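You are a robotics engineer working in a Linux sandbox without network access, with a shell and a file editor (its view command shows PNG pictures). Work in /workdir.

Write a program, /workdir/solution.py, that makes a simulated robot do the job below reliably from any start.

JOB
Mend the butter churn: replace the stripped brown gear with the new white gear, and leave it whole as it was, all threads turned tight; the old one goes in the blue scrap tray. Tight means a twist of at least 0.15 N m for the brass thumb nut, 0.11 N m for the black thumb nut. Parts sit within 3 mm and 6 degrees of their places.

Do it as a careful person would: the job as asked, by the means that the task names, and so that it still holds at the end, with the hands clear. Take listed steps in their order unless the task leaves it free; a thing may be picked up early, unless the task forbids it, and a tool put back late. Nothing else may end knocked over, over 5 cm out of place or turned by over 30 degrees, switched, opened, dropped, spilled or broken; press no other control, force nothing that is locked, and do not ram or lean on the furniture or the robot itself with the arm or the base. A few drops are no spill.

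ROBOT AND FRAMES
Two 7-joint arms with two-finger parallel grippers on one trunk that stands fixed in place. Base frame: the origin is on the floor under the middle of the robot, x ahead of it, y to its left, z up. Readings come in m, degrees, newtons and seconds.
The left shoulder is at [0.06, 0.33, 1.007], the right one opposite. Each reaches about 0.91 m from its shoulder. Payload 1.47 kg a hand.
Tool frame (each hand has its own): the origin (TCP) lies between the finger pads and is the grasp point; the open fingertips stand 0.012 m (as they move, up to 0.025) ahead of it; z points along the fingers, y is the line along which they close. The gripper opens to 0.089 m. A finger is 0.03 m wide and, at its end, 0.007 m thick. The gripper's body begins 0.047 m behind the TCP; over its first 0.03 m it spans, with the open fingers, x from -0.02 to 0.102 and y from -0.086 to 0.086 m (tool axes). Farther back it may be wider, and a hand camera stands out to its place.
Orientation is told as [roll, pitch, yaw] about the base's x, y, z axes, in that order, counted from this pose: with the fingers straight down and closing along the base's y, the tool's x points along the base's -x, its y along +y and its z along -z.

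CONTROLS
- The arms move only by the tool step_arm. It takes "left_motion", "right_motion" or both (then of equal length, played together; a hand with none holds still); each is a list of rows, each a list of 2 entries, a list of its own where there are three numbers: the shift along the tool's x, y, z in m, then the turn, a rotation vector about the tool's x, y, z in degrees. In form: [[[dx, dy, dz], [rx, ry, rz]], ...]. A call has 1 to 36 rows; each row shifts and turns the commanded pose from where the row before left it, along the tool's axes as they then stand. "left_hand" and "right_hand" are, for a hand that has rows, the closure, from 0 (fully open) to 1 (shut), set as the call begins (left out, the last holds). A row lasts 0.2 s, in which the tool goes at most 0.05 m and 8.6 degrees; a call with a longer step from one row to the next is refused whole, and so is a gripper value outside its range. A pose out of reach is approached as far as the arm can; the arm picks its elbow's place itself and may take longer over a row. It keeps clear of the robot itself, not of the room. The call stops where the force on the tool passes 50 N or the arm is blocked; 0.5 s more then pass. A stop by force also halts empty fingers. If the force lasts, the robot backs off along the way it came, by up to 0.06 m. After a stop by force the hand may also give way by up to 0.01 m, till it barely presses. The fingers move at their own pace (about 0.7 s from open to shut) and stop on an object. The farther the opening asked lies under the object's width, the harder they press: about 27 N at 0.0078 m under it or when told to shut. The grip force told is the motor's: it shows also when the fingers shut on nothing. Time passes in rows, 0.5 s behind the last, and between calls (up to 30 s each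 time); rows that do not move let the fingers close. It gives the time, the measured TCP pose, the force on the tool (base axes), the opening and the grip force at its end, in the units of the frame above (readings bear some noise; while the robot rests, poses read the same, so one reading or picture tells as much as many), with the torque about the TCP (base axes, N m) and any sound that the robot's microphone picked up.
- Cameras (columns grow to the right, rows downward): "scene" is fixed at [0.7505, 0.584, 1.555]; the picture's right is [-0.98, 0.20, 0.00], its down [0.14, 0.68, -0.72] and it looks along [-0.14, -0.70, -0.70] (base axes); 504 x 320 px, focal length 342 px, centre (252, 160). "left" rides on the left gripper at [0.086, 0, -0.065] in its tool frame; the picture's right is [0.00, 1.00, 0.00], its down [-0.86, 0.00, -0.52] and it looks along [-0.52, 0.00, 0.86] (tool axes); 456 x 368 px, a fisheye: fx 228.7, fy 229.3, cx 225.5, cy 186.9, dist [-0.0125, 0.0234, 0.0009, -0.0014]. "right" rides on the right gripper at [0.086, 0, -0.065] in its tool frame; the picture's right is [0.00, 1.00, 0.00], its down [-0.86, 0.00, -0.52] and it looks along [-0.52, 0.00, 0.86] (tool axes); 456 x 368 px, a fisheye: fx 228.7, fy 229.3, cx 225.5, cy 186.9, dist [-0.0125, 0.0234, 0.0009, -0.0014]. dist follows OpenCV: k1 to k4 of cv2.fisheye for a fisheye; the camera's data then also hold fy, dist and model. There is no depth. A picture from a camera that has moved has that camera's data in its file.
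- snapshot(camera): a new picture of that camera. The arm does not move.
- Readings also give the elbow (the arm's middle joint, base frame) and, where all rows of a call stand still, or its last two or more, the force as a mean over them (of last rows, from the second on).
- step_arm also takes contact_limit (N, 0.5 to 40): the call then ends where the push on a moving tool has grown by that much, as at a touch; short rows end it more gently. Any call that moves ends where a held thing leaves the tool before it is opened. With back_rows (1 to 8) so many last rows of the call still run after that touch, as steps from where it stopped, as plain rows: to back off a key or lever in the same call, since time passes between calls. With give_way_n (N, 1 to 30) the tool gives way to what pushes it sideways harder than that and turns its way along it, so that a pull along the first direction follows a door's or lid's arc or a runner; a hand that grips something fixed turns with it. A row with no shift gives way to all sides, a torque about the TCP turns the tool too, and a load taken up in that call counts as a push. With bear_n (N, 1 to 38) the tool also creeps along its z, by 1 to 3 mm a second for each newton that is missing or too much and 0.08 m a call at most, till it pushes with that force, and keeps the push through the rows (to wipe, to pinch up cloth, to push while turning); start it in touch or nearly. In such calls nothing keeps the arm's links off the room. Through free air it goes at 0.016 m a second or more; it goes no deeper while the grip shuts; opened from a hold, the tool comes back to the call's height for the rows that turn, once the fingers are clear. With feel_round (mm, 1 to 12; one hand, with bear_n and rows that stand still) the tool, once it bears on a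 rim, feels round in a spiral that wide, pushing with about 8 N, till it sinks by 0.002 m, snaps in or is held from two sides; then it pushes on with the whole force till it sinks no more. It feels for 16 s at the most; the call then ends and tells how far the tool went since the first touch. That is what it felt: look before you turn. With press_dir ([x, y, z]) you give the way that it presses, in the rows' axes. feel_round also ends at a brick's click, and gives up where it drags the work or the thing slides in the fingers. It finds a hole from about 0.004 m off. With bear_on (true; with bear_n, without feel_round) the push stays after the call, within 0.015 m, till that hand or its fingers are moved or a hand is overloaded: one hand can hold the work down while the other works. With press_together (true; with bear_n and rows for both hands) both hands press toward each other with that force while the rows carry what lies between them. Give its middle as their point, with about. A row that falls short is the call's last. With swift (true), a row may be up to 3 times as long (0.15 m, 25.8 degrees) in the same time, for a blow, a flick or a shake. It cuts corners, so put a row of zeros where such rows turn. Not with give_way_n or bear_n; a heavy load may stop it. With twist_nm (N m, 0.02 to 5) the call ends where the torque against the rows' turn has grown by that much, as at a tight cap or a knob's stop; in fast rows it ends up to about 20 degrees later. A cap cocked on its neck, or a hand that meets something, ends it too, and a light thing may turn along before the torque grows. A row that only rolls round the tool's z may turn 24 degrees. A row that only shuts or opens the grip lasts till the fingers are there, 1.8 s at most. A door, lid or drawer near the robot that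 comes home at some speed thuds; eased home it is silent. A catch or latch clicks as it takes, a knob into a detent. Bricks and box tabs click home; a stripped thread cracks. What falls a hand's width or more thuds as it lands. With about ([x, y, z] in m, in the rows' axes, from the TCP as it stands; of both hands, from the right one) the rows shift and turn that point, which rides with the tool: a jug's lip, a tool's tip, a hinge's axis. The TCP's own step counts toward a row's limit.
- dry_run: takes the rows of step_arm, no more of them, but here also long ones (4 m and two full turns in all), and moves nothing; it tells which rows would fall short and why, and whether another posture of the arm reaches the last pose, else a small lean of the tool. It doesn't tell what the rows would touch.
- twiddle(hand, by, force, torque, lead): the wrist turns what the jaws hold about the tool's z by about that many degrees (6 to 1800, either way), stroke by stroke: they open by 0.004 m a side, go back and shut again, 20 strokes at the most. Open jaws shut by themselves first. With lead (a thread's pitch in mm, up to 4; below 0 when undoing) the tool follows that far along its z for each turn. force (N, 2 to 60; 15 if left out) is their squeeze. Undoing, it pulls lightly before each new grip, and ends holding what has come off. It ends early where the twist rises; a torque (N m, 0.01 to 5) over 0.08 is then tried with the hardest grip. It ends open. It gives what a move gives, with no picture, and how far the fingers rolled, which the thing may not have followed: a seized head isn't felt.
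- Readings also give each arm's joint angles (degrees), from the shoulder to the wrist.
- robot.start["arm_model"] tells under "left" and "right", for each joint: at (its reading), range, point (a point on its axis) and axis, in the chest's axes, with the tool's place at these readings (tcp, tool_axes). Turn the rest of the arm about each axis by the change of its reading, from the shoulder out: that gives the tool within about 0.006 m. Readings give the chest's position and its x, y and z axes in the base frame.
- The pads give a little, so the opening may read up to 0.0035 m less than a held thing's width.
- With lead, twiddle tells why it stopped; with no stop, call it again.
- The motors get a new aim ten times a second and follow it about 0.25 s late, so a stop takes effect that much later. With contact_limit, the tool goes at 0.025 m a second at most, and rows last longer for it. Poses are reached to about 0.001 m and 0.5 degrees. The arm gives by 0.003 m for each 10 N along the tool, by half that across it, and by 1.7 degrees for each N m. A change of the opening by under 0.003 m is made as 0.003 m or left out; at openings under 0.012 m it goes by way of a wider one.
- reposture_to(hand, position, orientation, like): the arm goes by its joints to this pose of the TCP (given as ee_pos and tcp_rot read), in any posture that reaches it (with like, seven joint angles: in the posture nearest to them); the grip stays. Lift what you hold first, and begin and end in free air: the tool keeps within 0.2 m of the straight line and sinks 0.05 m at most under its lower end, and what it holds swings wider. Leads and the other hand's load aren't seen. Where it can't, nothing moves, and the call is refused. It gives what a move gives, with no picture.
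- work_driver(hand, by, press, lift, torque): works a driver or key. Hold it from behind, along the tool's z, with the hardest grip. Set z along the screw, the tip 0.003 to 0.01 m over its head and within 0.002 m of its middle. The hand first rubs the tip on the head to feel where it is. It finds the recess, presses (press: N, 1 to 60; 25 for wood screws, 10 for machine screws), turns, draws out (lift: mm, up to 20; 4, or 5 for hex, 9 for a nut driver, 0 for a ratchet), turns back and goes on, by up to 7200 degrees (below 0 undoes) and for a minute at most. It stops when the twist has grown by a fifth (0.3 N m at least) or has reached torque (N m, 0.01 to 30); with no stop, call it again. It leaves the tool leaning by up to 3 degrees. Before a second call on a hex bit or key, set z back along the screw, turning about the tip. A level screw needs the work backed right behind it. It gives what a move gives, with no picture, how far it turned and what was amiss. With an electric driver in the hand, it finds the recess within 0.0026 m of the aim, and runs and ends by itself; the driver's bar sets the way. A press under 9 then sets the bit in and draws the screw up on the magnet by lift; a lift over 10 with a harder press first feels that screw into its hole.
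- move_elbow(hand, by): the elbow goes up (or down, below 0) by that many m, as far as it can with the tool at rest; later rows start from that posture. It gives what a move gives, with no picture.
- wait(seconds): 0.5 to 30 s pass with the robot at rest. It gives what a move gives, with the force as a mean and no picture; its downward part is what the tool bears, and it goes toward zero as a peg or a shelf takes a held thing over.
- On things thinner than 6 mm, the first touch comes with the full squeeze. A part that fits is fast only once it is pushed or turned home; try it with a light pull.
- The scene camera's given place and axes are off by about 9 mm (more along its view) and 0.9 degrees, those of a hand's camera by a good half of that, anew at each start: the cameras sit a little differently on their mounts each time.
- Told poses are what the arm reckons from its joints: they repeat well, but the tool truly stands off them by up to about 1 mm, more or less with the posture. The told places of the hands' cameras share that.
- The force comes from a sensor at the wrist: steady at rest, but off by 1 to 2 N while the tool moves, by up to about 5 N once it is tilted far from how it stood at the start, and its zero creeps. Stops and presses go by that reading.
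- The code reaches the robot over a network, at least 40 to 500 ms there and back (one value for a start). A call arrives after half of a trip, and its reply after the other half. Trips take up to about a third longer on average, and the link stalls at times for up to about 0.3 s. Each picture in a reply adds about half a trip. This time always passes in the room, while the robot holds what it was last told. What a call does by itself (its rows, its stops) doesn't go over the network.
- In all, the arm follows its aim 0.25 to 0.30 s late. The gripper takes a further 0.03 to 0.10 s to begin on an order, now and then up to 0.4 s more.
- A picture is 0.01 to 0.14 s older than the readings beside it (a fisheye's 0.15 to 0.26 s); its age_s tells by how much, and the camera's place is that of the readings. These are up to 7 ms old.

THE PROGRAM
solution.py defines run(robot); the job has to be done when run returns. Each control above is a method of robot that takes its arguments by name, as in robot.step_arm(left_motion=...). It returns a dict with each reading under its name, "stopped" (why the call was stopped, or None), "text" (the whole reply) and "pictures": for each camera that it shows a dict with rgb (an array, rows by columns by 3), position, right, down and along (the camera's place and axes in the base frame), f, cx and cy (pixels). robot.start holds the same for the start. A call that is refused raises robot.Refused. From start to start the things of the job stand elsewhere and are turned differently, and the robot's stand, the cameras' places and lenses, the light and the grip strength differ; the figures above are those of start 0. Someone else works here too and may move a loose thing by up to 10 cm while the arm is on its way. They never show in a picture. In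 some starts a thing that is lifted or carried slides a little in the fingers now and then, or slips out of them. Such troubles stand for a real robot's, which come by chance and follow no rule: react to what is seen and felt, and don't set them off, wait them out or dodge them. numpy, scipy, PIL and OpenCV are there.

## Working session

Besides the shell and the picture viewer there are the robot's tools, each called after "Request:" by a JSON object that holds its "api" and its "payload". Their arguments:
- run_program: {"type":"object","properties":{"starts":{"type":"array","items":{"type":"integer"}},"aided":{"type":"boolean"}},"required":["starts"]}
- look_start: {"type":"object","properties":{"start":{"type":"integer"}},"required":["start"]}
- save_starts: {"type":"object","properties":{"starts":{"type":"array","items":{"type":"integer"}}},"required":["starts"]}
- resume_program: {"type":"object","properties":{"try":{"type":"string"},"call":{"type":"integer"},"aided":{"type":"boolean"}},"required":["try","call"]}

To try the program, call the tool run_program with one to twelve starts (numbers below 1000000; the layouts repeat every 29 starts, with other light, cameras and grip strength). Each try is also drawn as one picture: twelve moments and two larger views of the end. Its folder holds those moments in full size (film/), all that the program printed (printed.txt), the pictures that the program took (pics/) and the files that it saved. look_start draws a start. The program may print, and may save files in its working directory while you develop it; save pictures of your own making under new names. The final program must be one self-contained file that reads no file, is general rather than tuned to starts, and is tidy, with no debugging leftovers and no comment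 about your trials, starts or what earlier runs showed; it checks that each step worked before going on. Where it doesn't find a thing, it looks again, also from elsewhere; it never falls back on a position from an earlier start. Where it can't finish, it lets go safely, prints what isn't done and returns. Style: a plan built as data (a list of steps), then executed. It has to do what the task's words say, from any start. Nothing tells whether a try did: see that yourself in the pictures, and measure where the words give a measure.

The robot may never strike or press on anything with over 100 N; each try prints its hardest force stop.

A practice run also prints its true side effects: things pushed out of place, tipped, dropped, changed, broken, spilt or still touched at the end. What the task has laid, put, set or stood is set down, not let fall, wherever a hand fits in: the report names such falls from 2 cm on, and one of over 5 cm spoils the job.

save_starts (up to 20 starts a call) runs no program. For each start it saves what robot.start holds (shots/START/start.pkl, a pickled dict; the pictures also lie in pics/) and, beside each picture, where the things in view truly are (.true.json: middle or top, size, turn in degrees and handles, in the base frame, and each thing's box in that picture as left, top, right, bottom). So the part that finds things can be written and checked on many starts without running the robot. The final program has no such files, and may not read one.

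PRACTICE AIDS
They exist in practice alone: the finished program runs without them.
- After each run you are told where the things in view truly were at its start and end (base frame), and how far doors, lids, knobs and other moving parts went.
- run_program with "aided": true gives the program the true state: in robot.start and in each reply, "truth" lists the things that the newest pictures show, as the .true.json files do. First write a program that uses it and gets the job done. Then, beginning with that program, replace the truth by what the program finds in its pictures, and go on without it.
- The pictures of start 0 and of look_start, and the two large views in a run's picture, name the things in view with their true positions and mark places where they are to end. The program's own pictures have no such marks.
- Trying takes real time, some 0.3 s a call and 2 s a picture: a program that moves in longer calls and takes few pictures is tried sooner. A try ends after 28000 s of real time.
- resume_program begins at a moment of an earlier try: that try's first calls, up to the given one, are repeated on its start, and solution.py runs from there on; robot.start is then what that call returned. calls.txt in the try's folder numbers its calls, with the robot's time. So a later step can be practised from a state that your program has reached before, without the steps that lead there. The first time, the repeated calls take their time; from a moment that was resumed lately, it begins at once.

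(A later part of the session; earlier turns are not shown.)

```bash
cd /workdir; cat src/c_hand.py src/h_run.py
```

```text
# ---------------------------------------------------------------- a hand and its arm

FULL_OPENING = 0.0888
STILL = [[0.0, 0.0, 0.0], [0.0, 0.0, 0.0]]
CAMERA_AT = np.array([0.086, 0.0, -0.065])
WRIST_RANGE = 155.0
BULGE = (0.085, 0.047)      # offset and radius with which the forearm stands out sideways at elbow and wrist
ELBOW_ROOM = 0.013
NO_LOAD = np.zeros((0, 4))


def load_of(thing, place, pose):
    """Small balls, in the tool's axes, round a thing that is held at this pose."""
    points = (placed(thing.shell(0.012), place) - pose[:3]) @ axes_of(pose)
    return np.c_[points, np.full(len(points), 0.001)]


def wrist_room(joints):
    """A measure, like that of a gap, of how far the wrist is from flipping over and from its stop."""
    swivel, bend = joints[4:6]
    return min(0.001 * (55 + min(abs(bend), 45) - abs(swivel)), 0.002 * (bend + 90))


class Hand:
    """Moves one hand, keeps track of its commanded pose and knows the arm's shape."""

    def __init__(self, robot, side):
        self.robot, self.side, self.reply = robot, side, robot.start
        self.sign = 1.0 if side == "left" else -1.0
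        self.model = robot.start["arm_model"][side]
        self.chest = np.array(robot.start["chest position"])
        points, tcp = np.array(self.model["point"]), np.array(self.model["tcp"])
        self.shoulder = points[0] + self.chest
        self.upper, self.fore = norm(points[3] - points[0]), norm(points[4] - points[3])
        self.length = float((tcp - points[4]) @ np.array(self.model["tool_axes"][2]))
        self.offset = np.sqrt(norm(tcp - points[4]) ** 2 - self.length ** 2)
        self.rest = tool_pose(np.r_[self.shoulder[:2] + [0.33, -0.05 * self.sign], self.shoulder[2] + 0.12], 180.0)
        self.aim = self.rest.copy()
        self.aim = self.pose
        self.mount, self.calibrated = np.zeros(7), False
        self.held, self.hold, self.way, self.load = None, None, None, NO_LOAD
        self.dead_ends = np.zeros((0, 6))       # poses to which it has found no way

    def reading(self, name):
        return np.array(self.reply[f"{self.side}_{name}"], float)

    @property
    def pose(self):
        axes = Rotation.from_euler("xyz", self.reading("tcp_rot"), degrees=True).as_matrix() @ FINGERS_DOWN
        return pose_of(self.reading("ee_pos"), axes, self.aim[3])

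    @property
    def opening(self):
        return float(self.reading("gripper_width"))

    def outward(self, position):
        """The yaw at which the wrist is in the middle of its range, with the camera facing the robot."""
        return 180.0 + bearing(position[..., :3] - self.shoulder)

    def wrist_yaw(self, position, yaw):
        middle = self.outward(position)
        return middle + wrap(yaw - middle)

    def shuns(self, poses):
        """For many poses: whether they lie close to a dead end."""
        return np.any(norm((poses[:, None] - self.dead_ends) * [1, 1, 1, 0.001, 0.004, 0.004]) < 0.025, 1)

    def take(self, thing, way):
        """Notes where in the hand a thing lies, from its place and the hand's pose."""
        pose = self.pose
        self.held, self.way, thing.where = thing, way, "hand"
        self.hold = np.r_[(thing.place[:3] - pose[:3]) @ yawed(pose[3]), thing.place[3] - pose[3]]
        self.load = load_of(thing, thing.place, pose)

    def give_up(self, where):
        """Notes that the held thing is now elsewhere, at the place where the hand has it."""
        self.held.place, self.held.where = self.held_place, where
        self.held, self.load = None, NO_LOAD

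    @property
    def held_place(self):
        pose = self.pose
        return np.r_[placed(self.hold[:3], pose), pose[3] + self.hold[3]]

    def pose_for(self, place, yaw):
        """The pose, at a yaw of the hand, that brings the held thing's foot to a place."""
        return tool_pose(place[:3] - yawed(yaw) @ self.hold[:3], yaw, self.way.tilt)

    def play(self, rows, opening=None, **options):
        if opening is not None:
            options[f"{self.side}_hand"] = float(np.clip(1 - opening / FULL_OPENING, 0, 1))
        self.reply = self.robot.step_arm(**{f"{self.side}_motion": rows}, **options)
        return self.reply["stopped"]

    def move(self, *poses, step=0.035, turn=8.0, settle=0, opening=None, **options):
        """Goes through the poses; tells why it stopped, if it did.  Rows are cut to the robot's resolution."""
        targets = sampled([self.aim, *poses], step, turn)
        for first in range(0, len(targets), 32):
            chunk, rows = targets[first:first + 32], []
            start, position, axes = self.aim, self.aim[:3], axes_of(self.aim)
            for target in chunk:
                shift = np.round(axes.T @ (target[:3] - position), 4)
                rotvec = np.round(Rotation.from_matrix(axes.T @ axes_of(target)).as_rotvec(degrees=True), 1)
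                position, axes = position + axes @ shift, axes @ turned(rotvec)
                rows.append([shift.tolist(), rotvec.tolist()])
            last = first + 32 >= len(targets)
            stopped = self.play(rows + [STILL] * (settle if last else 0), opening, **options)
            self.aim = pose_of(position, axes, chunk[-1][3])
            if stopped:
                self.resume_from(np.vstack([start, chunk]))
                return stopped
            if last:
                error = self.pose - self.aim
                astray = norm(error[:3]) > 0.003 or norm(error[3:]) > 1.5
                self.aim = self.aim + error * (1.0 if astray else 0.3 if settle and not options else 0.0)
        return None

    def resume_from(self, path):
        """After a stop the commanded pose lies on the path as far as the tool got, or is the measured one."""
        path = sampled(list(path), 0.0002, 1.0)
        self.aim = path[np.argmin(norm(path[:, :3] - self.reading("ee_pos")))]
        if "row's line" not in self.reply["text"] or norm(self.aim[:3] - self.pose[:3]) > 0.003:
            self.aim = self.pose

    def feel(self, dz, force, step=0.003):
        """Goes up or down slowly; tells whether it met something."""
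        return bool(self.move(shifted(self.aim, dz=dz), step=step, contact_limit=force))

    def grip(self, opening):
        self.play([STILL], opening)
        return self.opening

    def comply(self, rows, **options):
        """Stands for so many rows and gives way to what the fingers close on or push in."""
        self.play([STILL] * rows, give_way_n=1, **options)
        self.aim = self.pose

    def roll(self, yaw, rate=23.0, settle=0, **options):
        """Rolls the upright hand to a yaw; tells whether it was stopped."""
        count = int(np.ceil(abs(yaw - self.aim[3]) / rate)) or 1
        turns = np.diff(np.round(np.linspace(0, self.aim[3] - yaw, count + 1), 1))
        rows = [[[0.0, 0.0, 0.0], [0.0, 0.0, float(turn)]] for turn in turns]
        before = self.reading("joint angles")[6]
        stopped = self.play(rows + [STILL] * settle, **options)
        if stopped or options:
            self.aim = shifted(self.aim, yaw=self.sign * (self.reading("joint angles")[6] - before))
            self.aim = self.pose    # its yaw counts whole turns as the wrist's joint does
        else:
            self.aim = shifted(self.aim, yaw=-turns.sum())
        return bool(stopped)

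    def chain(self, joints, pose):
        """At these joint angles: a point on each joint's axis, the axes, the TCP, and its way and turn to a pose."""
        turn, shift, points, axes = np.eye(3), self.chest, [], []
        for angle, at, point, axis in zip(joints, *(np.array(self.model[k]) for k in ("at", "point", "axis"))):
            points, axes = points + [turn @ point + shift], axes + [turn @ axis]
            step = turned(unit(axis) * (angle - at))
            turn, shift = turn @ step, turn @ (point - step @ point) + shift
        tcp, tool = turn @ self.model["tcp"] + shift, turn @ np.array(self.model["tool_axes"]).T
        miss = np.r_[pose[:3] - tcp, Rotation.from_matrix(axes_of(pose) @ tool.T).as_rotvec()]
        return np.array(points), np.array(axes), tcp, miss

    def posture(self, pose, twist, near):
        """The joint angles, near the given ones, that reach a pose with the upper arm's joint at a twist."""
        def misses(change):
            return np.r_[self.chain(near + change, pose)[3], 1e-3 * (near[2] + change[2] - twist), 1e-5 * change]

        return near + least_squares(misses, np.zeros(7)).x

    def reposture(self, pose, joints):
        angles = Rotation.from_matrix(axes_of(pose) @ FINGERS_DOWN).as_euler("xyz", degrees=True)
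        self.reply = self.robot.reposture_to(hand=self.side, position=pose[:3].tolist(), orientation=angles.tolist(),
                                             like=joints.tolist())
        self.aim = pose.copy()
        if norm(self.pose[:3] - pose[:3]) > 0.01:
            self.aim = self.pose
            raise Trouble(f"the {self.side} arm did not get into its posture")

    def straighten(self):
        """Goes to the rest pose with the elbow up, in the plane of shoulder and wrist."""
        self.reposture(self.rest, self.posture(self.rest, 0.0, [0.0, -10.0, 0.0, 110.0, 0.0, 80.0, 0.0]))

    def elbow_room(self, joints, poses, wall):
        """The least room, along these poses, of the forearm at the side wall, of the elbow's swing and of the wrist.

        The robot follows them with the least motion of its joints.
        """
        room, lacking = np.inf, min(wrist_room(joints), 0.0)
        for pose in poses:
            points, axes, tcp, miss = self.chain(joints, pose)
            rates = np.c_[np.cross(axes, tcp - points), axes]
            joints = joints + np.degrees(rates @ np.linalg.solve(rates.T @ rates + 0.0004 * np.eye(6), miss))
            bulges = (points + BULGE[0] * self.sign * axes)[[3, 5]]
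            aside = (points[3] - self.shoulder) @ unit(np.cross(UP, points[5] - self.shoulder))
            room = min(room, bulges[:, 1].min() - BULGE[1] - wall, 0.185 - abs(aside), wrist_room(joints) - lacking)
        return room

    def set_elbow(self, path, wall):
        """Turns the elbow about the resting tool first, if it would swing too far on a path; tells its room then."""
        poses, joints = sampled([self.aim, *path, path[-1]], 0.02, 5.0), self.reading("joint angles")
        room = self.elbow_room(joints, poses, wall)
        if room > ELBOW_ROOM:
            return room
        postures = np.array([self.posture(self.aim, joints[2] / 2 + twist, joints) for twist in range(-40, 41, 10)])
        swings, (low, high) = np.abs(postures - joints).max(1), np.transpose(self.model["range"])
        possible = np.all((postures > low + 2) & (postures < high - 2), 1) & (swings < 75)
        rooms = np.where(possible, [self.elbow_room(posture, poses, wall) for posture in postures], -1.0)
        best = np.argmax(np.minimum(rooms, 2 * ELBOW_ROOM) - swings / 8000)
        if rooms[best] > room + 0.003:
            with suppress(self.robot.Refused):      # by stages, since in one long swing the tool would sag
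                for near in np.linspace(joints, postures[best], int(swings[best] / 24) + 2)[1:]:
                    self.reposture(self.aim, self.posture(self.aim, near[2], near))
        return self.elbow_room(self.reading("joint angles"), poses, wall)

    def limbs(self, poses):
        """For many poses: how much reach is to spare, the wrist, the forearm's way and the wrist's outer side."""
        z = axes_of(poses)[:, :, 2]
        flange = poses[:, :3] - self.length * z
        forearm, side = unit(flange - self.shoulder) - 0.25 * UP, unit(np.cross(UP, flange - self.shoulder))
        for _ in range(4):
            hinge = np.cross(forearm, z)
            hinge = unit(hinge * np.sign(dot(hinge, side)) + 0.15 * (side - z * dot(side, z)))
            wrist = flange - self.offset * np.cross(z, hinge)
            span = norm(wrist - self.shoulder)
            line = (wrist - self.shoulder) / span[:, None]
            cosine = (self.fore ** 2 + span ** 2 - self.upper ** 2) / (2 * self.fore * span)
            dip = (np.arccos(np.clip(cosine, -1, 1)) + 0.22)[:, None]
            forearm = line * np.cos(dip) - unit(UP - line * line[:, 2:]) * np.sin(dip)
        bend = np.degrees(np.arctan2(dot(np.cross(forearm, z), side), dot(forearm, z)))
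        awkward = ((dot(hinge, side) < 0.5) | (bend < -82) | (bend < 5) & (np.abs(dot(z, side)) > 0.2))[:, 0]
        awkward |= np.abs(poses[:, 3] - self.outward(poses)) > WRIST_RANGE + 10
        return np.where(awkward, -1.0, self.upper + self.fore - span), wrist, forearm, self.sign * hinge

    def bent_back(self, pose):
        """Whether the fingers point about as level as the forearm does, or more so."""
        return axes_of(pose)[2, 2] > self.limbs(pose[None])[2][0, 2] - 0.17

    def spheres(self, poses, opening, load):
        """For many poses: the reach to spare and balls that enclose arm, hand and load (in tool axes)."""
        spare, wrist, forearm, outer = self.limbs(poses)
        tip, half = tips_ahead(opening), opening / 2
        balls = [(0.093, 0, -0.075, 0.026), (0.06, 0, -0.105, 0.015), (-0.045, 0, -0.11, 0.027),
                 (0, 0, -0.17, 0.045), (0, 0, -0.21, 0.045), (0, 0, -0.25, 0.045), *load]
        for s in (1, -1):
            balls += [(x, s * (half + 0.004), tip - back, 0.008) for x in (-0.008, 0.008) for back in (0.008, 0.026)]
            balls += [(0, s * (half + 0.016), -0.03, 0.018), (0, s * (0.046 + half / 2), -0.058, 0.018),
                      (0, s * 0.02, -0.08, 0.036), (0, s * 0.015, -0.12, 0.04)]
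        balls = np.array(balls, float)
        centres = poses[:, None, :3] + np.einsum("nij,kj->nki", axes_of(poses), balls[:, :3])
        arm = np.array([(0, -0.015, 0.048), (0, 0.04, 0.05), (0, *BULGE), (0.06, 0.09, 0.035), (0.12, 0.075, 0.035),
                        (0.18, 0.035, 0.048), (0.25, 0, 0.056), (0.32, 0, 0.058)])
        limbs = wrist[:, None] - arm[:, :1] * forearm[:, None] + arm[:, 1:2] * outer[:, None]
        link = (wrist + poses[:, :3] - 0.18 * axes_of(poses)[:, :, 2])[:, None] / 2
        return spare, np.concatenate([centres, limbs, link], 1), np.r_[balls[:, 3], arm[:, 2], 0.045]


PLAN = [
    ("straighten the arms", Job.get_ready),
    ("survey the table", Job.survey),
    ("measure the churn", Job.take_measure),
    ("choose a spot for the cover", Job.reserve_spot),
    ("take off the black nut", Job.remove, "black nut"),
    ("take off the crank", Job.remove, "crank"),
    ("take off the brass nut", Job.remove, "brass nut"),
    ("take off the cover", Job.remove, "cover"),
    ("put the brown gear in the tray", Job.scrap, "brown gear"),
    ("fit the white gear", Job.install, "white gear"),
    ("stand the churn where it stood", Job.restore_churn),
    ("fit the cover", Job.install, "cover"),
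    ("screw on the brass nut", Job.install, "brass nut"),
    ("fit the crank", Job.install, "crank"),
    ("screw on the black nut", Job.install, "black nut"),
    ("stand the churn where it stood", Job.restore_churn),
    ("point the crank as it was", Job.point_crank),
    ("take the hands away", Job.clear_hands)]
WIND_UP = [
    ("set down what is held", Job.empty_hands),
    ("let go", Job.let_go),
    ("take the hands away", Job.clear_hands)]
ATTEMPTS = 8


def attempt(job, title, step, *arguments):
    """Tells whether a step went through."""
    try:
        step(job, *arguments)
        return True
    except Exception as trouble:
        print(f"Trouble at '{title}': {trouble}")
        return False


def run(robot):
    job = Job(robot)
    for number, entry in enumerate(PLAN):
        if not any(attempt(job, entry[0], Job.recover) and attempt(job, *entry) for _ in range(ATTEMPTS)):
            for closing in WIND_UP:
                attempt(job, *closing)
            print("Not done:", "; ".join(title for title, *_ in PLAN[number:]))
            return
    print("The churn is mended.")
```

```bash
cd /workdir; cat src/a_head.py src/b_things.py
```

```text
"""Mends the butter churn: takes it apart, swaps the gear and puts it together again.

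Lengths are in m, angles in degrees.  A hand's pose is (x, y, z, yaw, lean x, lean y), where the lean
tells how far the fingers point away from straight down.  A thing's place is (x, y, z of its foot, yaw).
"""
from contextlib import suppress
from dataclasses import dataclass, replace
from itertools import islice, product

import cv2
import numpy as np
from scipy import ndimage
from scipy.optimize import least_squares
from scipy.spatial.transform import Rotation


class Trouble(Exception):
    """A step did not work."""


# ---------------------------------------------------------------- geometry

FINGERS_DOWN = np.diag([-1.0, 1.0, -1.0])
UP = np.array([0.0, 0.0, 1.0])


def norm(v):
    return np.linalg.norm(v, axis=-1)


def unit(v):
    return v / np.maximum(norm(v), 1e-9)[..., None]


def dot(a, b):
    return np.sum(a * b, -1, keepdims=True)


def wrap(angle, period=360.0):
    return (angle + period / 2) % period - period / 2


def heading(yaw):
    a = np.radians(yaw)
    return np.stack([np.cos(a), np.sin(a), np.zeros_like(a)], -1)


def bearing(v):
    return np.degrees(np.arctan2(v[..., 1], v[..., 0]))


def turned(rotvec):
    return Rotation.from_rotvec(rotvec, degrees=True).as_matrix()


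def yawed(yaw):
    return turned(np.multiply.outer(yaw, UP))


def axes_of(pose):
    """The tool's axes, as columns, at one pose or at many."""
    lean = np.stack([pose[..., 5], -pose[..., 4], np.zeros_like(pose[..., 4])], -1)
    return turned(lean) @ yawed(pose[..., 3]) @ FINGERS_DOWN


def pose_of(position, axes, near_yaw):
    z = axes[:, 2]
    lean = unit(z[:2]) * np.degrees(np.arctan2(norm(z[:2]), -z[2]))
    upright = turned([-lean[1], lean[0], 0.0]) @ axes @ FINGERS_DOWN
    return np.r_[position, near_yaw + wrap(bearing(upright[:, 0]) - near_yaw), lean]


def tool_pose(position, yaw, tilt=0.0):
    """Poses with a level closing line; a tilt swings the fingers toward the camera's side."""
    yaw = np.asarray(yaw, float)
    lean = -np.asarray(tilt, float)[..., None] * heading(yaw)[..., :2]
    return np.concatenate([position, yaw[..., None], lean], -1)


def shifted(pose, dx=0.0, dy=0.0, dz=0.0, yaw=0.0):
    return pose + np.array([dx, dy, dz, yaw, 0.0, 0.0])


def point_of(place, x=0.0, z=0.0):
    """The point x along a thing's own axis and z over its foot."""
    return place[..., :3] + x * heading(place[..., 3]) + z * UP


def placed(points, place):
    """Points of a thing's frame in the base frame."""
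    return points @ yawed(place[3]).T + place[:3]


def backed(poses, distance):
    """The poses drawn back along their fingers."""
    return poses - distance * np.concatenate([axes_of(poses)[..., 2], np.zeros_like(poses[..., :3])], -1)


def grid(low, high, cell, z=0.0):
    x, y = (np.arange(a, b, cell) for a, b in zip(low[:2], high[:2]))
    return np.stack(np.broadcast_arrays(x[:, None], y[None], z), -1)


def ramp(value, low, high):
    return np.clip((value - low) / (high - low), 0, 1)


def bell(value, spread):
    return np.exp(-0.5 * (value / spread) ** 2)


def sampled(poses, step, turn):
    """Poses along the straight legs between the given ones, without the first."""
    out = []
    for a, b in zip(poses, poses[1:]):
        angle = np.hypot(b[3] - a[3], norm(b[4:] - a[4:]))
        count = int(np.ceil(max(norm(b[:3] - a[:3]) / step, angle / turn, 1e-6)))
        out += [a + (b - a) * (i + 1) / count for i in range(count)]
    return np.array(out)


def tips_ahead(opening):
    """How far the fingertips stand ahead of the TCP."""
    return float(np.interp(opening, [0.0, 0.022, 0.036, 0.06, 0.089], [0.0247, 0.025, 0.0243, 0.0212, 0.0126]))


# ---------------------------------------------------------------- the things of the job


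@dataclass(frozen=True)
class Solid:
    """An upright prism with rounded corners; its middle lies x along the thing's own axis."""
    x: float
    length: float
    width: float
    corner: float
    bottom: float
    top: float

    def outline(self, spacing):
        """Points round its outline, and their outward normals."""
        a, b, r = self.length / 2 - self.corner, self.width / 2 - self.corner, self.corner
        corners = np.array([(a, -b, 0), (a, b, 0), (-a, b, 0), (-a, -b, 0), (a, -b, 0)])
        points, normals = [], []
        for k, (start, end) in enumerate(zip(corners, corners[1:])):
            side, arc = (int(np.ceil(length / spacing - 1e-6)) for length in (norm(end - start), np.pi / 2 * r))
            points += [start + (end - start) * (i + 0.5) / side for i in range(side)] + [end] * arc
            normals += [90.0 * k] * side + [90.0 * (k + (i + 0.5) / arc) for i in range(arc)]
        normals = heading(np.array(normals))
        return np.array(points) + r * normals + [self.x, 0.0, 0.0], normals

    def shell(self, spacing):
        ring = self.outline(spacing)[0]
        return np.vstack([ring + self.bottom * UP, ring + self.top * UP])

    def distance(self, points):
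        """Signed distance of points that are given in the thing's frame."""
        x = np.abs(points[..., 0] - self.x) - self.length / 2 + self.corner
        y = np.abs(points[..., 1]) - self.width / 2 + self.corner
        flat = np.hypot(np.maximum(x, 0), np.maximum(y, 0)) + np.minimum(np.maximum(x, y), 0) - self.corner
        high = np.maximum(points[..., 2] - self.top, self.bottom - points[..., 2])
        return np.hypot(np.maximum(flat, 0), np.maximum(high, 0)) + np.minimum(np.maximum(flat, high), 0)


def cylinder(diameter, bottom, top, x=0.0):
    return Solid(x, diameter, diameter, diameter / 2, bottom, top)


@dataclass(frozen=True)
class Mark:
    """A coloured piece of a thing, as the cameras see it."""
    solid: Solid
    colour: str
    weight: float = 1.0     # its part in the thing's score; below 0 where the colour is missing
    edge: str = "solid"     # the edge that stands out: all the "solid", its "far" side, its "top" face, or none


@dataclass(frozen=True)
class Lie:
    """A way in which a part can come to rest: spun about its own z, then tipped over toward its x."""
    tip: float
    spin: float = 0.0
    grip: tuple = (0.0, 0.0, 0.0)       # where the fingers take it then, in its own frame
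    skew: float = 0.0                   # how far askew they take it, so that it rolls over when it is stood on end


@dataclass(eq=False)
class Thing:
    name: str
    solids: tuple
    marks: tuple
    round: bool = False
    width: float = 0.0      # between the fingers, which take it round its own origin
    grip_z: float = 0.0     # height of the TCP over its foot
    slack: float = 0.012    # how far it can slide down between the fingers
    seat: tuple = ()        # x and z of its foot on the churn
    lift: float = 0.0       # how far it rises from its seat till it is free
    face: tuple = ()        # x and z of a point of its top that fingertips can touch
    lies: tuple = ()        # how it can lie after a fall, other than on its foot
    standing: float = 0.75  # the least score that it has on its foot, seen from close by
    pitch: float = 0.0
    tight: float = 0.0
    where: str = "churn"    # or "table", "hand", "tray", "lost"
    place: np.ndarray = None
    upset: bool = False     # whether it has fallen since it was last seen to be the right way up

    @property
    def height(self):
        return max(solid.top for solid in self.solids)

    @property
    def tall(self):
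        return self.height > 2 * self.radius

    @property
    def radius(self):
        return max(abs(solid.x) + solid.length / 2 for solid in self.solids)

    def shell(self, spacing):
        return np.vstack([solid.shell(spacing) for solid in self.solids])

    def distance(self, points):
        points = (points - self.place[:3]) @ yawed(self.place[3])
        return np.min([solid.distance(points) for solid in self.solids], 0)


STUD_X, POST_X = -0.0315, 0.0315
JAR, LID = Solid(0.0, 0.116, 0.116, 0.025, 0.0, 0.135), cylinder(0.098, 0.135, 0.154)
HOUSING = Solid(0.0065, 0.108, 0.058, 0.011, 0.154, 0.172)
COVERED = Solid(0.0065, 0.108, 0.058, 0.011, 0.172, 0.182)
HANDLE = Solid(-0.092, 0.07, 0.018, 0.0, 0.15, 0.168)
STUD, POST = cylinder(0.005, 0.182, 0.191, STUD_X), cylinder(0.006, 0.172, 0.230, POST_X)
TRAY, TRAY_FLOOR = Solid(0.0, 0.11, 0.09, 0.014, 0.0, 0.022), 0.004
DISC, SHAFT = cylinder(0.047, 0.0, 0.008), cylinder(0.0205, 0.008, 0.045)
SQUARE = Solid(0.0, 0.014, 0.014, 0.0, 0.045, 0.060)
COVER, BORE_X = Solid(0.0, 0.108, 0.058, 0.011, 0.0, 0.010), 0.025
HUB, ARM = cylinder(0.03, 0.0, 0.019), Solid(0.036, 0.042, 0.014, 0.0, 0.0, 0.009)
KNOB = cylinder(0.02, 0.012, 0.042, 0.067)
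BRASS, BLACK = cylinder(0.024, 0.0, 0.015), cylinder(0.025, 0.0, 0.016)


def make_things():
    gear = dict(solids=(DISC, SHAFT, SQUARE), round=True, width=0.0205, grip_z=0.046, slack=0.024,
                seat=(POST_X, 0.160), lift=0.070, face=(0.0, SQUARE.top), lies=(Lie(108.0, 0.0, (0.0, 0.0, 0.035)),))
    bore = Mark(cylinder(0.0093, SQUARE.top, SQUARE.top), "black", 0.0, "top")
    nut = dict(round=True, grip_z=0.028, lift=0.009, lies=(Lie(90.0, 0.0, (0.0, 0.0, 0.008)),), standing=0.87)
    by_knob, by_hub = (KNOB.x, 0.0, 0.037), (0.0, 0.0, 0.01)
    opened = (Mark(HOUSING, "red", 1.3, "far"), Mark(cylinder(DISC.width, 0.16, HOUSING.top, POST_X), "red", -0.4, ""))
    things = [
        Thing("churn", (JAR, LID, HOUSING, HANDLE, STUD, POST), opened, width=0.058, grip_z=0.184, where="table"),
        Thing("tray", (TRAY,), (Mark(TRAY, "blue"),), where="table"),
        Thing("white gear", marks=(Mark(DISC, "grey"), bore), where="table", **gear),
        Thing("brown gear", marks=(Mark(DISC, "amber"), bore), **gear),
        Thing("cover", (COVER,), (Mark(COVER, "red"), Mark(cylinder(0.016, 0.0, 0.005, BORE_X), "red", -0.2, "")),
              width=0.058, grip_z=0.0235, slack=0.009, seat=(HOUSING.x, HOUSING.top), lift=0.058,
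              face=(-0.011, COVER.top)),
        Thing("crank", (HUB, ARM, KNOB), (Mark(HUB, "grey", 0.5, "top"), Mark(ARM, "grey", 0.3, "top"),
                                          Mark(KNOB, "amber", 0.4)),
              width=0.03, grip_z=0.028, seat=(POST_X, 0.202), lift=0.028, face=(0.0, HUB.top),
              lies=(Lie(90.0, 90.0, by_knob), Lie(90.0, -90.0, by_knob), Lie(160.0, 180.0, by_hub, 23.0))),
        Thing("brass nut", (BRASS,), (Mark(BRASS, "brass"),), width=0.024, seat=(STUD_X, 0.182),
              face=(0.0, BRASS.top), pitch=0.0008, tight=0.15, **nut),
        Thing("black nut", (BLACK,), (Mark(BLACK, "black"),), width=0.025, seat=(POST_X, 0.221),
              face=(0.0, BLACK.top), pitch=0.001, tight=0.11, **nut)]
    return {thing.name: thing for thing in things}
```

```bash
cd /workdir; cat runs/072_start1059/printed.txt; sed -n 235,275p runs/072_start1059/calls.txt | cut -c1-260; ls runs/072_start1059; cat runs/072_start1051/printed.txt
```

```text
Trouble at 'take off the cover': the cover has slipped out of the right hand
Trouble at 'fit the cover': the cover has slipped out of the right hand
Trouble at 'fit the cover': the right hand was stopped: stopped in row 6 (right hand): the arm was blocked (forearm on something outside); the commanded pose is now the measured one
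Trouble at 'fit the cover': the right hand was stopped: stopped in row 3 (right hand): the arm was blocked; the commanded pose is now the measured one
Trouble at 'fit the cover': the right hand was stopped: stopped in row 6 (right hand): the arm was blocked (forearm on something outside); the commanded pose is now the measured one
Trouble at 'fit the cover': the right hand was stopped: stopped in row 6 (right hand): the arm was blocked (forearm on something outside); the commanded pose is now the measured one
Trouble at 'fit the cover': the right hand was stopped: stopped in row 4 (right hand): the arm was blocked (forearm on something outside); the commanded pose is now the measured one
Trouble at 'fit the cover': the right hand was stopped: stopped in row 5 (right hand): the arm was blocked (forearm on something outside); the commanded pose is now the measured one
Trouble at 'fit the cover': the right hand was stopped: stopped in row 3 (right hand): the arm was blocked (forearm on something outside); the commanded pose is now the measured one
Trouble at 'take the hands away': the right hand has no clear way
Not done: fit the cover; screw on the brass nut; fit the crank; screw on the black nut; stand the churn where it stood; point the crank as it was; take the hands away
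235 619.9 s snapshot
236 623.2 s step_arm
237 625.5 s step_arm
238 627.6 s step_arm
239 629.1 s step_arm
240 633.0 s step_arm
241 634.7 s step_arm
242 637.0 s step_arm
243 639.6 s step_arm
244 640.0 s snapshot
245 642.6 s step_arm
246 645.8 s step_arm
247 648.5 s step_arm
248 651.1 s step_arm
249 653.1 s step_arm
250 654.6 s step_arm
251 656.1 s step_arm
252 657.5 s step_arm
253 659.1 s step_arm
254 660.4 s step_arm
255 663.0 s step_arm
256 665.0 s step_arm
257 666.5 s step_arm
258 668.0 s step_arm
259 669.4 s step_arm
260 671.9 s step_arm
261 673.8 s step_arm
262 675.3 s step_arm
263 676.9 s step_arm
264 678.2 s step_arm
265 681.0 s step_arm
266 682.6 s step_arm
267 684.1 s step_arm
268 685.6 s step_arm
269 687.0 s step_arm
270 689.7 s step_arm
271 691.4 s step_arm
272 692.8 s step_arm
273 694.3 s step_arm
274 695.8 s step_arm
275 697.9 s step_arm
calls.txt
film
film.png
pics
printed.txt
solution.py
Trouble at 'take off the cover': the cover has slipped out of the right hand
Trouble at 'fit the cover': the cover has slipped out of the right hand
Trouble at 'fit the cover': the cover can't be brought where it has to go
Trouble at 'screw on the black nut': the right hand has missed the black nut
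Trouble at 'screw on the black nut': the right hand has missed the black nut
Trouble at 'screw on the black nut': the right hand has missed the black nut
Trouble at 'screw on the black nut': the right hand has missed the black nut
Trouble at 'screw on the black nut': the right hand has missed the black nut
Trouble at 'screw on the black nut': the right hand has missed the black nut
Trouble at 'screw on the black nut': the right hand has missed the black nut
Trouble at 'screw on the black nut': the right hand has missed the black nut
Not done: screw on the black nut; stand the churn where it stood; point the crank as it was; take the hands away
```

```bash
cd /workdir; ls dev; wc -l dev/*.py; cat dev/upsets.py; cat dev/byjar.py
```

```text
audit.py
base.py
build.py
byjar.py
carries.py
check.py
collect1.py
creeptail.py
drift.py
droptail.py
elbows.py
env.py
fake.py
fakeall.sh
flips.py
fliptail.py
holds.py
inland.py
inland.sh
inserts.py
inserts2.py
inserts3.py
keep
kin.py
knobtail.py
layouts.py
lib.py
lies.py
logtail.py
mont.py
resume.py
resume2.py
shifttail.py
short.py
slides.py
sub.py
synth.py
tr.sh
upsets.py
walls.py
wristtail.py
x1.py
   21 dev/audit.py
   44 dev/base.py
    5 dev/build.py
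   31 dev/byjar.py
   23 dev/carries.py
   11 dev/check.py
   40 dev/collect1.py
    4 dev/creeptail.py
   16 dev/drift.py
   22 dev/droptail.py
   27 dev/elbows.py
   60 dev/env.py
   89 dev/fake.py
   27 dev/flips.py
   17 dev/fliptail.py
   18 dev/holds.py
   23 dev/inland.py
   16 dev/inserts.py
   30 dev/inserts2.py
   27 dev/inserts3.py
   21 dev/kin.py
    7 dev/knobtail.py
   14 dev/layouts.py
   90 dev/lib.py
   11 dev/lies.py
   84 dev/logtail.py
   16 dev/mont.py
   25 dev/resume.py
   15 dev/resume2.py
    8 dev/shifttail.py
    2 dev/short.py
   13 dev/slides.py
    5 dev/sub.py
   36 dev/synth.py
  103 dev/upsets.py
   15 dev/walls.py
   24 dev/wristtail.py
   39 dev/x1.py
 1079 total
# planner-level test: parts that are moved or fall.  usage: upsets.py MODE N [PART]
import os; os.environ['OMP_NUM_THREADS']=os.environ['OPENBLAS_NUM_THREADS']='1'
__name__='x'; exec(open('/workdir/dev/fake.py').read()); __name__='__main__'
from multiprocessing import Pool
cv2.setNumThreads(1)
def free(job,thing,place,gap):
    pts=placed(thing.shell(0.008),place)
    return job.room.read(job.room.inland,place[None])[0]>0.015 and all(o.distance(pts).min()>gap for o in job.room.standing([thing]) if o.where!='churn')
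class UpsetJob(FakeJob):
    upset=None; lying=None; info=''
    def locate(self,hand,thing,yaw=None,height=0.19):
        u=self.upset
        if u and u[0]=='move' and u[1]==thing.name and thing.where=='table':
            self.upset=None
            for _ in range(50):
                p=thing.place+np.r_[self.rng.uniform(0.055,0.1)*heading(self.rng.uniform(0,360))[:2],0,0]
                if free(self,thing,p,0.03) and min(norm(p[:2]-h.shoulder[:2]) for h in (self.left,self.right))<max(0.8,min(norm(thing.place[:2]-h.shoulder[:2]) for h in (self.left,self.right))):
                    self.moves[thing.name]=p; self.info=f'moved to {p[:2].round(3)}'; break
        return FakeJob.locate(self,hand,thing,yaw,height)
    def go(self,hand,goal,opening=None,ignore=(),settle=0):
        u=self.upset; thing=hand.held
        if u and u[0]=='fall' and thing and u[1]==thing.name and norm(goal[:3]-hand.aim[:3])>0.06 and self.rng.random()<0.7:
            self.upset=None
            path=self.room.route(hand,goal,hand.opening,ignore); poses=sampled([hand.aim,*path],0.01,4.0); k=self.rng.integers(0,len(poses))
            hand.move(*poses[:k:3],poses[k]); at=hand.held_place; h=at[2]-0.74
            hand.move(poses[min(k+5,len(poses)-1)]); hand.give_up('lost'); hand.grip(wide_for(thing))
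            lying=bool(thing.lies) and self.rng.random()<min(0.6,4*h)
            for n in range(200):
                p=np.r_[at[:2]+self.rng.normal(0,0.005+0.15*h+0.001*n,2),0.74,self.rng.uniform(0,360)]
                if free(self,thing,p,0.003+0.012*lying): break
            self.true=p; self.lying=thing.lies[0] if lying else None
            self.info=f"fell to {p[:2].round(3)} {'lying %.0f'%p[3] if lying else 'flat'}"
            raise Trouble('slip')
        try: return FakeJob.go(self,hand,goal,opening,ignore,settle)
        except Trouble:
            self.why=('route' if self.room.route(hand,goal,max(hand.opening,opening or 0),ignore) is None else 'elbow',hand.aim.round(2),goal.round(2),self.room.gaps(hand,np.array([hand.aim,goal]),max(hand.opening,opening or 0),hand.load,ignore)); raise
    def retrieve(self,thing):
        if self.true is not None: thing.place,self.true=self.true,None
        return FakeJob.retrieve(self,thing)
    def lie_of(self,thing):
        self.locate(self.hand_near(thing),thing,height=0.16); return self.lying,thing.place.copy()
    def tip_back(self,thing,place):
        self.tilt0=None; r=FakeJob.tip_back(self,thing,place)
        if self.tilt0 is not None and self.tilt1-self.tilt0>50: self.lying=None
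        self.notes.append(f'tip{self.tilt0}>{self.tilt1}'); return r
    def come_down(self,hand,thing,pose,distance):
        FakeJob.come_down(self,hand,thing,pose,distance); self.tilt0=round(float(-pose[4:]@heading(pose[3])[:2])); self.robot.width=max(thing.width*0.6,0.02)
    def put(self,hand,place,where='table',need=LEAST_GAP):
        self.tilt1=hand.way.tilt; FakeJob.put(self,hand,place,where,need)
    true=None
    def face_up(self,cover): self.bring_near(cover)
_grip=Hand.grip
def _g(self,opening): return _grip(self,opening if opening>0 else self.robot.width)
Hand.grip=_g
def _feel(self,dz,force,step=0.003):
    f=sys._getframe(1).f_code.co_name
    over={'put':-dz-(self.held.slack+CLEAR if self.held else 0),'insert':0.011,'feel_top':0.012,'press_and_slide':0.01}.get(f,0)
    self.move(shifted(self.aim,dz=dz+over)); return over>0
Hand.feel=_feel
def steps(job,entries):
    for title,step,*a in entries:
        errs=[]
        for _ in range(int(os.environ.get('A',4))):
            try: job.recover(); getattr(UpsetJob,step.__name__)(job,*a); break
            except Trouble as e:
                errs.append(str(e))
                if os.environ.get('W'): builtins.print('   ',job.info,e,'>'.join(f.name for f in traceback.extract_tb(e.__traceback__)[1:] if f.name!='go'),getattr(job,'why',''),flush=True)
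        else: return f'{title}: {errs[-1]}'
def one(a):
    s,d=a; job=fake_job(s,d); job.__class__=UpsetJob; job.calibrate(job.right,job.churn); out=[]
    for i,entry in list(enumerate(PLAN))[3:]:
        if len(entry)>2 and (MODE=='fall' or i>=8):
            for n in range(N):
                if CASES and f'{s}/{KEY[entry[1:]]}/{n}' not in CASES: continue
                j=copy.deepcopy(job); j.rng=np.random.default_rng([int(s),KEY[entry[1:]],n]); j.upset=(MODE,entry[2]); j.notes=[]; t=time.time()
                later=[e for e in PLAN[i+1:] if e[2:]==entry[2:]]
                try: err=steps(j,[entry]); 
                except Exception: err=traceback.format_exc()
                if not err and later and not j.upset:
                    k=PLAN.index(later[0])
                    try: err=steps(j,PLAN[i+1:k+1] if N<0 else [later[0]] if False else [e for e in PLAN[i+1:k+1]][-1:]) if False else probe(j,entry[2])
                    except Exception: err=traceback.format_exc()
                if not err and j.churn_home is not None:
                    err=steps(j,[('restore',Job.restore_churn)])
                if j.upset is None and j.info:
                    out.append((entry[2],bool(err),f'{s}/{KEY[entry[1:]]}/{n} {j.info} churn {j.churn.place[:2].round(2)} {j.notes and [x for x in j.notes if x[0]!="E"][:7]} {err} j5 {j.robot.j5:.0f} j6 {j.robot.j6:.0f} swing {getattr(j.robot,"swing",0):.0f} {time.time()-t:.0f}s'))
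                    if err: cv2.imwrite(f'/tmp/ups/{s}_{i}_{n}.png',top_view(j,f'{s} {i} {n} {entry[2]}',extra=[j.things[entry[2]].place]))
        assert not steps(job,[entry])
    return out
def probe(j,name):
    """can the part that was taken off be fetched again?"""
    for _ in range(3):
        try: j.bring_near(j.things[name]); j.pick(j.upright,j.things[name]); j.lay_aside(j.right,j.churn.place+[-0.03,-0.17,0,0]); return None
        except Trouble as e: err=f'later: {e}'
    return err
KEY={(Job.remove,'black nut'):3,(Job.remove,'crank'):4,(Job.remove,'brass nut'):5,(Job.remove,'cover'):6,(Job.scrap,'brown gear'):7,(Job.install,'white gear'):8,(Job.install,'cover'):10,(Job.install,'brass nut'):12,(Job.install,'crank'):13,(Job.install,'black nut'):14}
exec(open("/tmp/dbg.py").read()) if os.environ.get("D") else None
CASES=sys.argv[3:]; MODE,N=sys.argv[1],int(sys.argv[2]); os.system('rm -rf /tmp/ups; mkdir /tmp/ups')
with Pool(2) as P: R=sum(P.map(one,[a for a in logs() if not CASES or any(c.startswith(a[0]+'/') for c in CASES)],1),[])
open('/tmp/ups.txt','w').write('\n'.join(r[2] for r in R))
for name in sorted({r[0] for r in R}): builtins.print(name,sum(r[1] for r in R if r[0]==name),'of',sum(r[0]==name for r in R))
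for r in R:
    if r[1] or CASES: builtins.print(r[2].replace("'",""))
# planner-level test: a part stands close to the jar when it is due.  usage: byjar.py N PART [CASES]
import sys
_a=sys.argv[1:]; src=open('/workdir/dev/upsets.py').read(); exec(src[:src.index('CASES=sys.argv')])
N,PART,CASES=int(_a[0]),_a[1],_a[2:]
def one2(a):
    s,d=a; job=fake_job(s,d); job.__class__=UpsetJob; job.calibrate(job.right,job.churn); out=[]
    k=[i for i,e in enumerate(PLAN) if e[1:]==(Job.install,PART)][0]
    assert not steps(job,PLAN[3:k])
    for n in range(N):
        if CASES and f'{s}/{n}' not in CASES: continue
        j=copy.deepcopy(job); rng=np.random.default_rng([int(s),n]); t=j.things[PART]; j.notes=[]; t0=time.time()
        for _ in range(2000):
            p=np.r_[j.churn.place[:2]+rng.uniform(0.07,0.13)*heading(rng.uniform(0,360))[:2],0.74,rng.uniform(0,360)]
            if free(j,t,p,0.002) and j.room.read(j.room.inland,placed(t.shell(0.01),p)).min()>0: break
        t.place=p; gap=j.churn.distance(placed(t.shell(0.004),p)).min()
        try:
            err=steps(j,[PLAN[k]])
            if not err and j.churn_home is not None: err=steps(j,[('restore',Job.restore_churn)])
        except Exception: err=traceback.format_exc()
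        out.append((bool(err),f'{s}/{n} {p[[0,1,3]].round(3)} gap {gap:.3f} churn {j.churn.place[:2].round(2)} {[x for x in j.notes if x[0]!="E"][:7]} {err} {time.time()-t0:.0f}s'))
        if err: cv2.imwrite(f'/tmp/ups/{s}_{n}.png',top_view(j,f'{s} {n} {PART}',extra=[t.place]))
    return out
_k=Job.move_by_knob
def _kn(self): r=_k(self); self.notes.append(f'knob{int(r)}'); return r
Job.move_by_knob=_kn
os.system('rm -rf /tmp/ups; mkdir /tmp/ups')
with Pool(2) as P: R=sum(P.map(one2,[a for a in logs() if not CASES or any(c.startswith(a[0]+'/') for c in CASES)],1),[])
open('/tmp/byjar.txt','w').write('\n'.join(r[1] for r in R))
builtins.print(PART,sum(r[0] for r in R),'of',len(R))
for r in R:
    if r[0] or CASES: builtins.print(r[1].replace("'",""))
```

```bash
cd /workdir; cat dev/resume.py dev/resume2.py dev/walls.py; cat dev/fake.py
```

```text
"""usage: resume.py RUNDIR STEP [LAST] -> writes /tmp/res.py (tail), prints the call to resume at"""
import sys, pickle, base64, zlib, numpy as np
run, step = sys.argv[1], int(sys.argv[2]); last = int(sys.argv[3]) + 1 if len(sys.argv) > 3 else 99
n, state = pickle.load(open(f"/workdir/runs/{run}/ckpt.pkl", "rb"))[step]
start = pickle.load(open(f"/workdir/runs/{run}/log.pkl", "rb"))["start"]
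for k in ("inland", "open"):
    if state["room"].get(k) is not None: state["room"][k] = state["room"][k].astype(np.float32)
blob = base64.b64encode(zlib.compress(pickle.dumps((state, {k: start[k] for k in ("arm_model", "chest position")})))).decode()
open("/tmp/res.py", "w").write(f'''
import base64, zlib
_S, _START = pickle.loads(zlib.decompress(base64.b64decode("{blob}")))
_N0 = {n}
PLAN = PLAN[{step}:{last}]
_init2 = Scout.__init__
def _resuming(self, robot):
    robot.start = {{**_S["left"]["reply"], **_S["right"]["reply"], **robot.start, **_START}}
    _init2(self, robot)
    vars(self).update(_S["job"]); vars(self.room).update(_S["room"])
    for n, s in _S["things"].items():
        for k in ("where", "place"): setattr(self.things[n], k, s[k])
    for side in ("left", "right"):
        h = getattr(self, side); vars(h).update(_S[side]); h.held = h.held and self.things[h.held]
Scout.__init__ = _resuming
''')
print("resume at call", n)
"""usage: resume2.py RUNDIR STEP CALL THING X Y [LAST]: like resume.py, for a moment at which THING has been lost at X, Y"""
import sys, subprocess
run, step, call, thing, x, y = sys.argv[1:7]
subprocess.run(["python3", "/workdir/dev/resume.py", run, step, *sys.argv[7:]], capture_output=True)
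open("/tmp/res.py", "a").write(f'''
_N0 = {call}
_init3 = Scout.__init__
def _losing(self, robot):
    _init3(self, robot)
    for h in (self.left, self.right):
        h.reply = robot.start; h.held, h.load = None, NO_LOAD
        h.aim = h.rest.copy(); p = h.pose; h.aim[3] = h.outward(p); h.aim = h.pose
    t = self.things["{thing}"]; t.where, t.place = "lost", np.array([{x}, {y}, 0.9, 0.0])
Scout.__init__ = _losing
''')
import os; os.environ['OMP_NUM_THREADS']=os.environ['OPENBLAS_NUM_THREADS']='1'
__name__='x'; exec(open('/workdir/dev/fake.py').read()); __name__='__main__'
from multiprocessing import Pool
cv2.setNumThreads(1)
L=list(logs()); W={s:fake_job(s,d).room.wall for s,d in L}
builtins.print(sorted((round(float(w),3),s) for s,w in W.items())[::-1][:12], 'shoulder',fake_job(*L[0]).right.shoulder)
def one(a):
    s,d,dy=a
    def prep(job):
        r=job.room; r.wall+=dy; off=r.cells()[...,1]-r.wall+0.005
        r.inland=np.minimum(r.inland,np.maximum(off,0)); r.open=np.minimum(r.open,off)
    return f'{dy} '+play(s,d,False,prep)[1].replace("'","")
T=[(s,d,dy) for s,d in sorted(L,key=lambda a:-W[a[0]])[:5] for dy in (0.005,0.015,0.03)]
with Pool(2) as P:
    for r in P.map(one,T,1): builtins.print(r[:100],'..',r[-30:])
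# kinematic stand-in for the robot: tests the planner on the logged tables
exec(open('/workdir/dev/env.py').read())
import copy, traceback, builtins
def print(*a,**k):
    if k or os.environ.get('V'): builtins.print(*a,**k)
class Refused(Exception): pass
class Fake:
    Refused=Refused
    def __init__(self,start):
        self.start=start; self.calls=0; self.rows=0; self.least=1; self.j5=0; self.j6=99; self.job=None; self.reply=dict(start,stopped=None,text='')
    def set(self,side,pos,axes):
        self.reply=dict(self.reply); self.reply[side+'_ee_pos']=list(pos)
        self.reply[side+'_tcp_rot']=list(Rotation.from_matrix(axes@FINGERS_DOWN).as_euler('xyz',degrees=True))
    def get(self,side):
        return np.array(self.reply[side+'_ee_pos']),Rotation.from_euler('xyz',self.reply[side+'_tcp_rot'],degrees=True).as_matrix()@FINGERS_DOWN
    def reposture_to(self,hand,position,orientation,like):
        self.set(hand,position,Rotation.from_euler('xyz',orientation,degrees=True).as_matrix()@FINGERS_DOWN)
        if self.job and self.calls: self.job.notes.append(f"E{hand[0]}{self.reply[hand+'_joint angles'][2]:.0f}>{like[2]:.0f}")
        if self.calls: self.swing=max(getattr(self,'swing',0),np.abs(np.array(like)-self.reply[hand+'_joint angles']).max())
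        self.reply[hand+'_joint angles']=list(like); return self.reply
    def step_arm(self,**k):
        side='left' if 'left_motion' in k else 'right'; pos,axes=self.get(side); self.calls+=1; h=getattr(self.job,side); j=np.array(self.reply[side+'_joint angles'],float)
        for s,r in k[side+'_motion']:
            pos=pos+axes@s; axes=axes@turned(np.array(r)); self.rows+=1
            for _ in range(2):
                P,A,tcp,miss=h.chain(j,pose_of(pos,axes,0.0)); J=np.c_[np.cross(A,tcp-P),A]; j=j+np.degrees(J@np.linalg.solve(J.T@J+0.0004*np.eye(6),miss))
            if j[3]<-3: j=h.posture(pose_of(pos,axes,0.0),j[2],j+[0,-25,0,45,0,-20,0])
            self.j5=max(self.j5,abs(j[4])); self.j6=min(self.j6,j[5])
            if side=='right' and self.job.room.wall: self.least=min(self.least,(P+BULGE[0]*h.sign*A)[[3,5],1].min()-BULGE[1]-self.job.room.wall)
        self.set(side,pos,axes)
        self.reply[side+'_joint angles']=list(j)
        if os.environ.get('J'): builtins.print('>'.join(f.name for f in traceback.extract_stack()[-6:-2]),pose_of(pos,axes,180.0).round(3),j.round(),flush=True)
        if side+'_hand' in k: self.reply[side+'_gripper_width']=(1-k[side+'_hand'])*FULL_OPENING
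        return self.reply
def _feel(self,dz,force,step=0.003):
    over={'put':0.018,'insert':0.011,'feel_top':0.012}.get(sys._getframe(1).f_code.co_name,0)
    self.move(shifted(self.aim,dz=dz+over)); return over>0
Hand.feel=_feel
class FakeJob(Job):
    notes=None
    def seize(self,hand,thing): hand.grip(thing.width)
    def locate(self,hand,thing,yaw=None,height=0.19):
        for _ in range(2):
            points=placed(np.vstack([m.solid.shell(0.012) for m in self.marks(thing) if m.edge]),thing.place)
            self.go(hand,self.room.viewpoint(hand,thing,points,hand.outward(thing.place) if yaw is None else yaw,height),settle=1)
            if thing.name not in self.moves: break
            self.note(thing,self.moves.pop(thing.name))
    def calibrate(self,hand,thing,free=None):
        for turn,height in ((0,0.3),(-80,0.19),(0,0.17),(80,0.19)): self.locate(hand,thing,hand.outward(thing.place)+turn,height)
        hand.calibrated=True
    def in_place(self,hand,thing): return True
    def spot(self,thing,views,cells,least=0): return thing.place
    def read_crank(self): self.locate(self.right,self.churn)
    def start_thread(self,nut): pass
    def unscrew(self,nut,turns): self.right.roll(self.right.outward(self.right.aim)+WRIST_RANGE)
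    def screw_down(self,nut): self.right.roll(self.right.outward(self.right.aim)+30)
    def square_gear(self): pass
    def shift_churn(self,place):
        if norm(place-self.churn.place)>0.01: self.notes.append(f'churn{(place-self.churn.place)[[0,1,3]]}')
        Job.shift_churn(self,place)
    def pick(self,way,thing):
        room=self.grasp(way,thing)[1]
        Job.pick(self,way,thing)
        if way!=self.upright or room<0.012: self.notes.append(f'{thing.name[:5]}:{way.hand.side[0]}{way.tilt:.0f}{"+"*bool(way.back)}/{room*1000:.0f}')
_cache={}
def fake_job(s,d):
    L=d['log']; robot=Fake(d['start']); job=FakeJob(robot); job.notes=[]; job.moves={}; robot.job=job
    job.get_ready()
    job.room.table_z=L[3]['table_z']
    for n,t in (('churn','churn'),('tray','churn scrap'),('white gear','new white gear')):
        p=true_place(L,t); job.note(job.things[n],p if p is not None else L[-1]['things'][n][1])
    job.room.map_table([View(e['pic'],np.zeros(7)) for e in L[:3]]); job.room.table_z=0.74
    job.churn_home=job.churn.place.copy()
    for y in (-0.33,-0.11,0.11): job.right.move(tool_pose(np.array([0.57,y,1.147]),180.0,30.0))
    return job
def play(s,d,verbose=False,prep=None):
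    job=fake_job(s,d); t=time.time()
    if prep: prep(job)
    try:
        title='calibrate'; job.calibrate(job.right,job.churn)
        for title,step,*a in PLAN[3:]: getattr(FakeJob,step.__name__)(job,*a)
        r='ok'
    except Trouble as e:
        r=f'FAIL {title}: {e}'
        if verbose: traceback.print_exc()
    return job,f'{s} L{int(s)%29} {r} {job.notes} rows {job.robot.rows} least {job.robot.least:.3f} j5 {job.robot.j5:.0f} j6 {job.robot.j6:.0f} swing {getattr(job.robot,"swing",0):.0f} {time.time()-t:.0f}s'
if __name__=='__main__' and len(sys.argv)>1:
    for s,d in logs():
        if sys.argv[1]=='all' or s in sys.argv[1:] or sys.argv[1]==f'%{int(s)%2}': print(play(s,d,len(sys.argv)==2 and sys.argv[1].isdigit())[1],flush=True)
```

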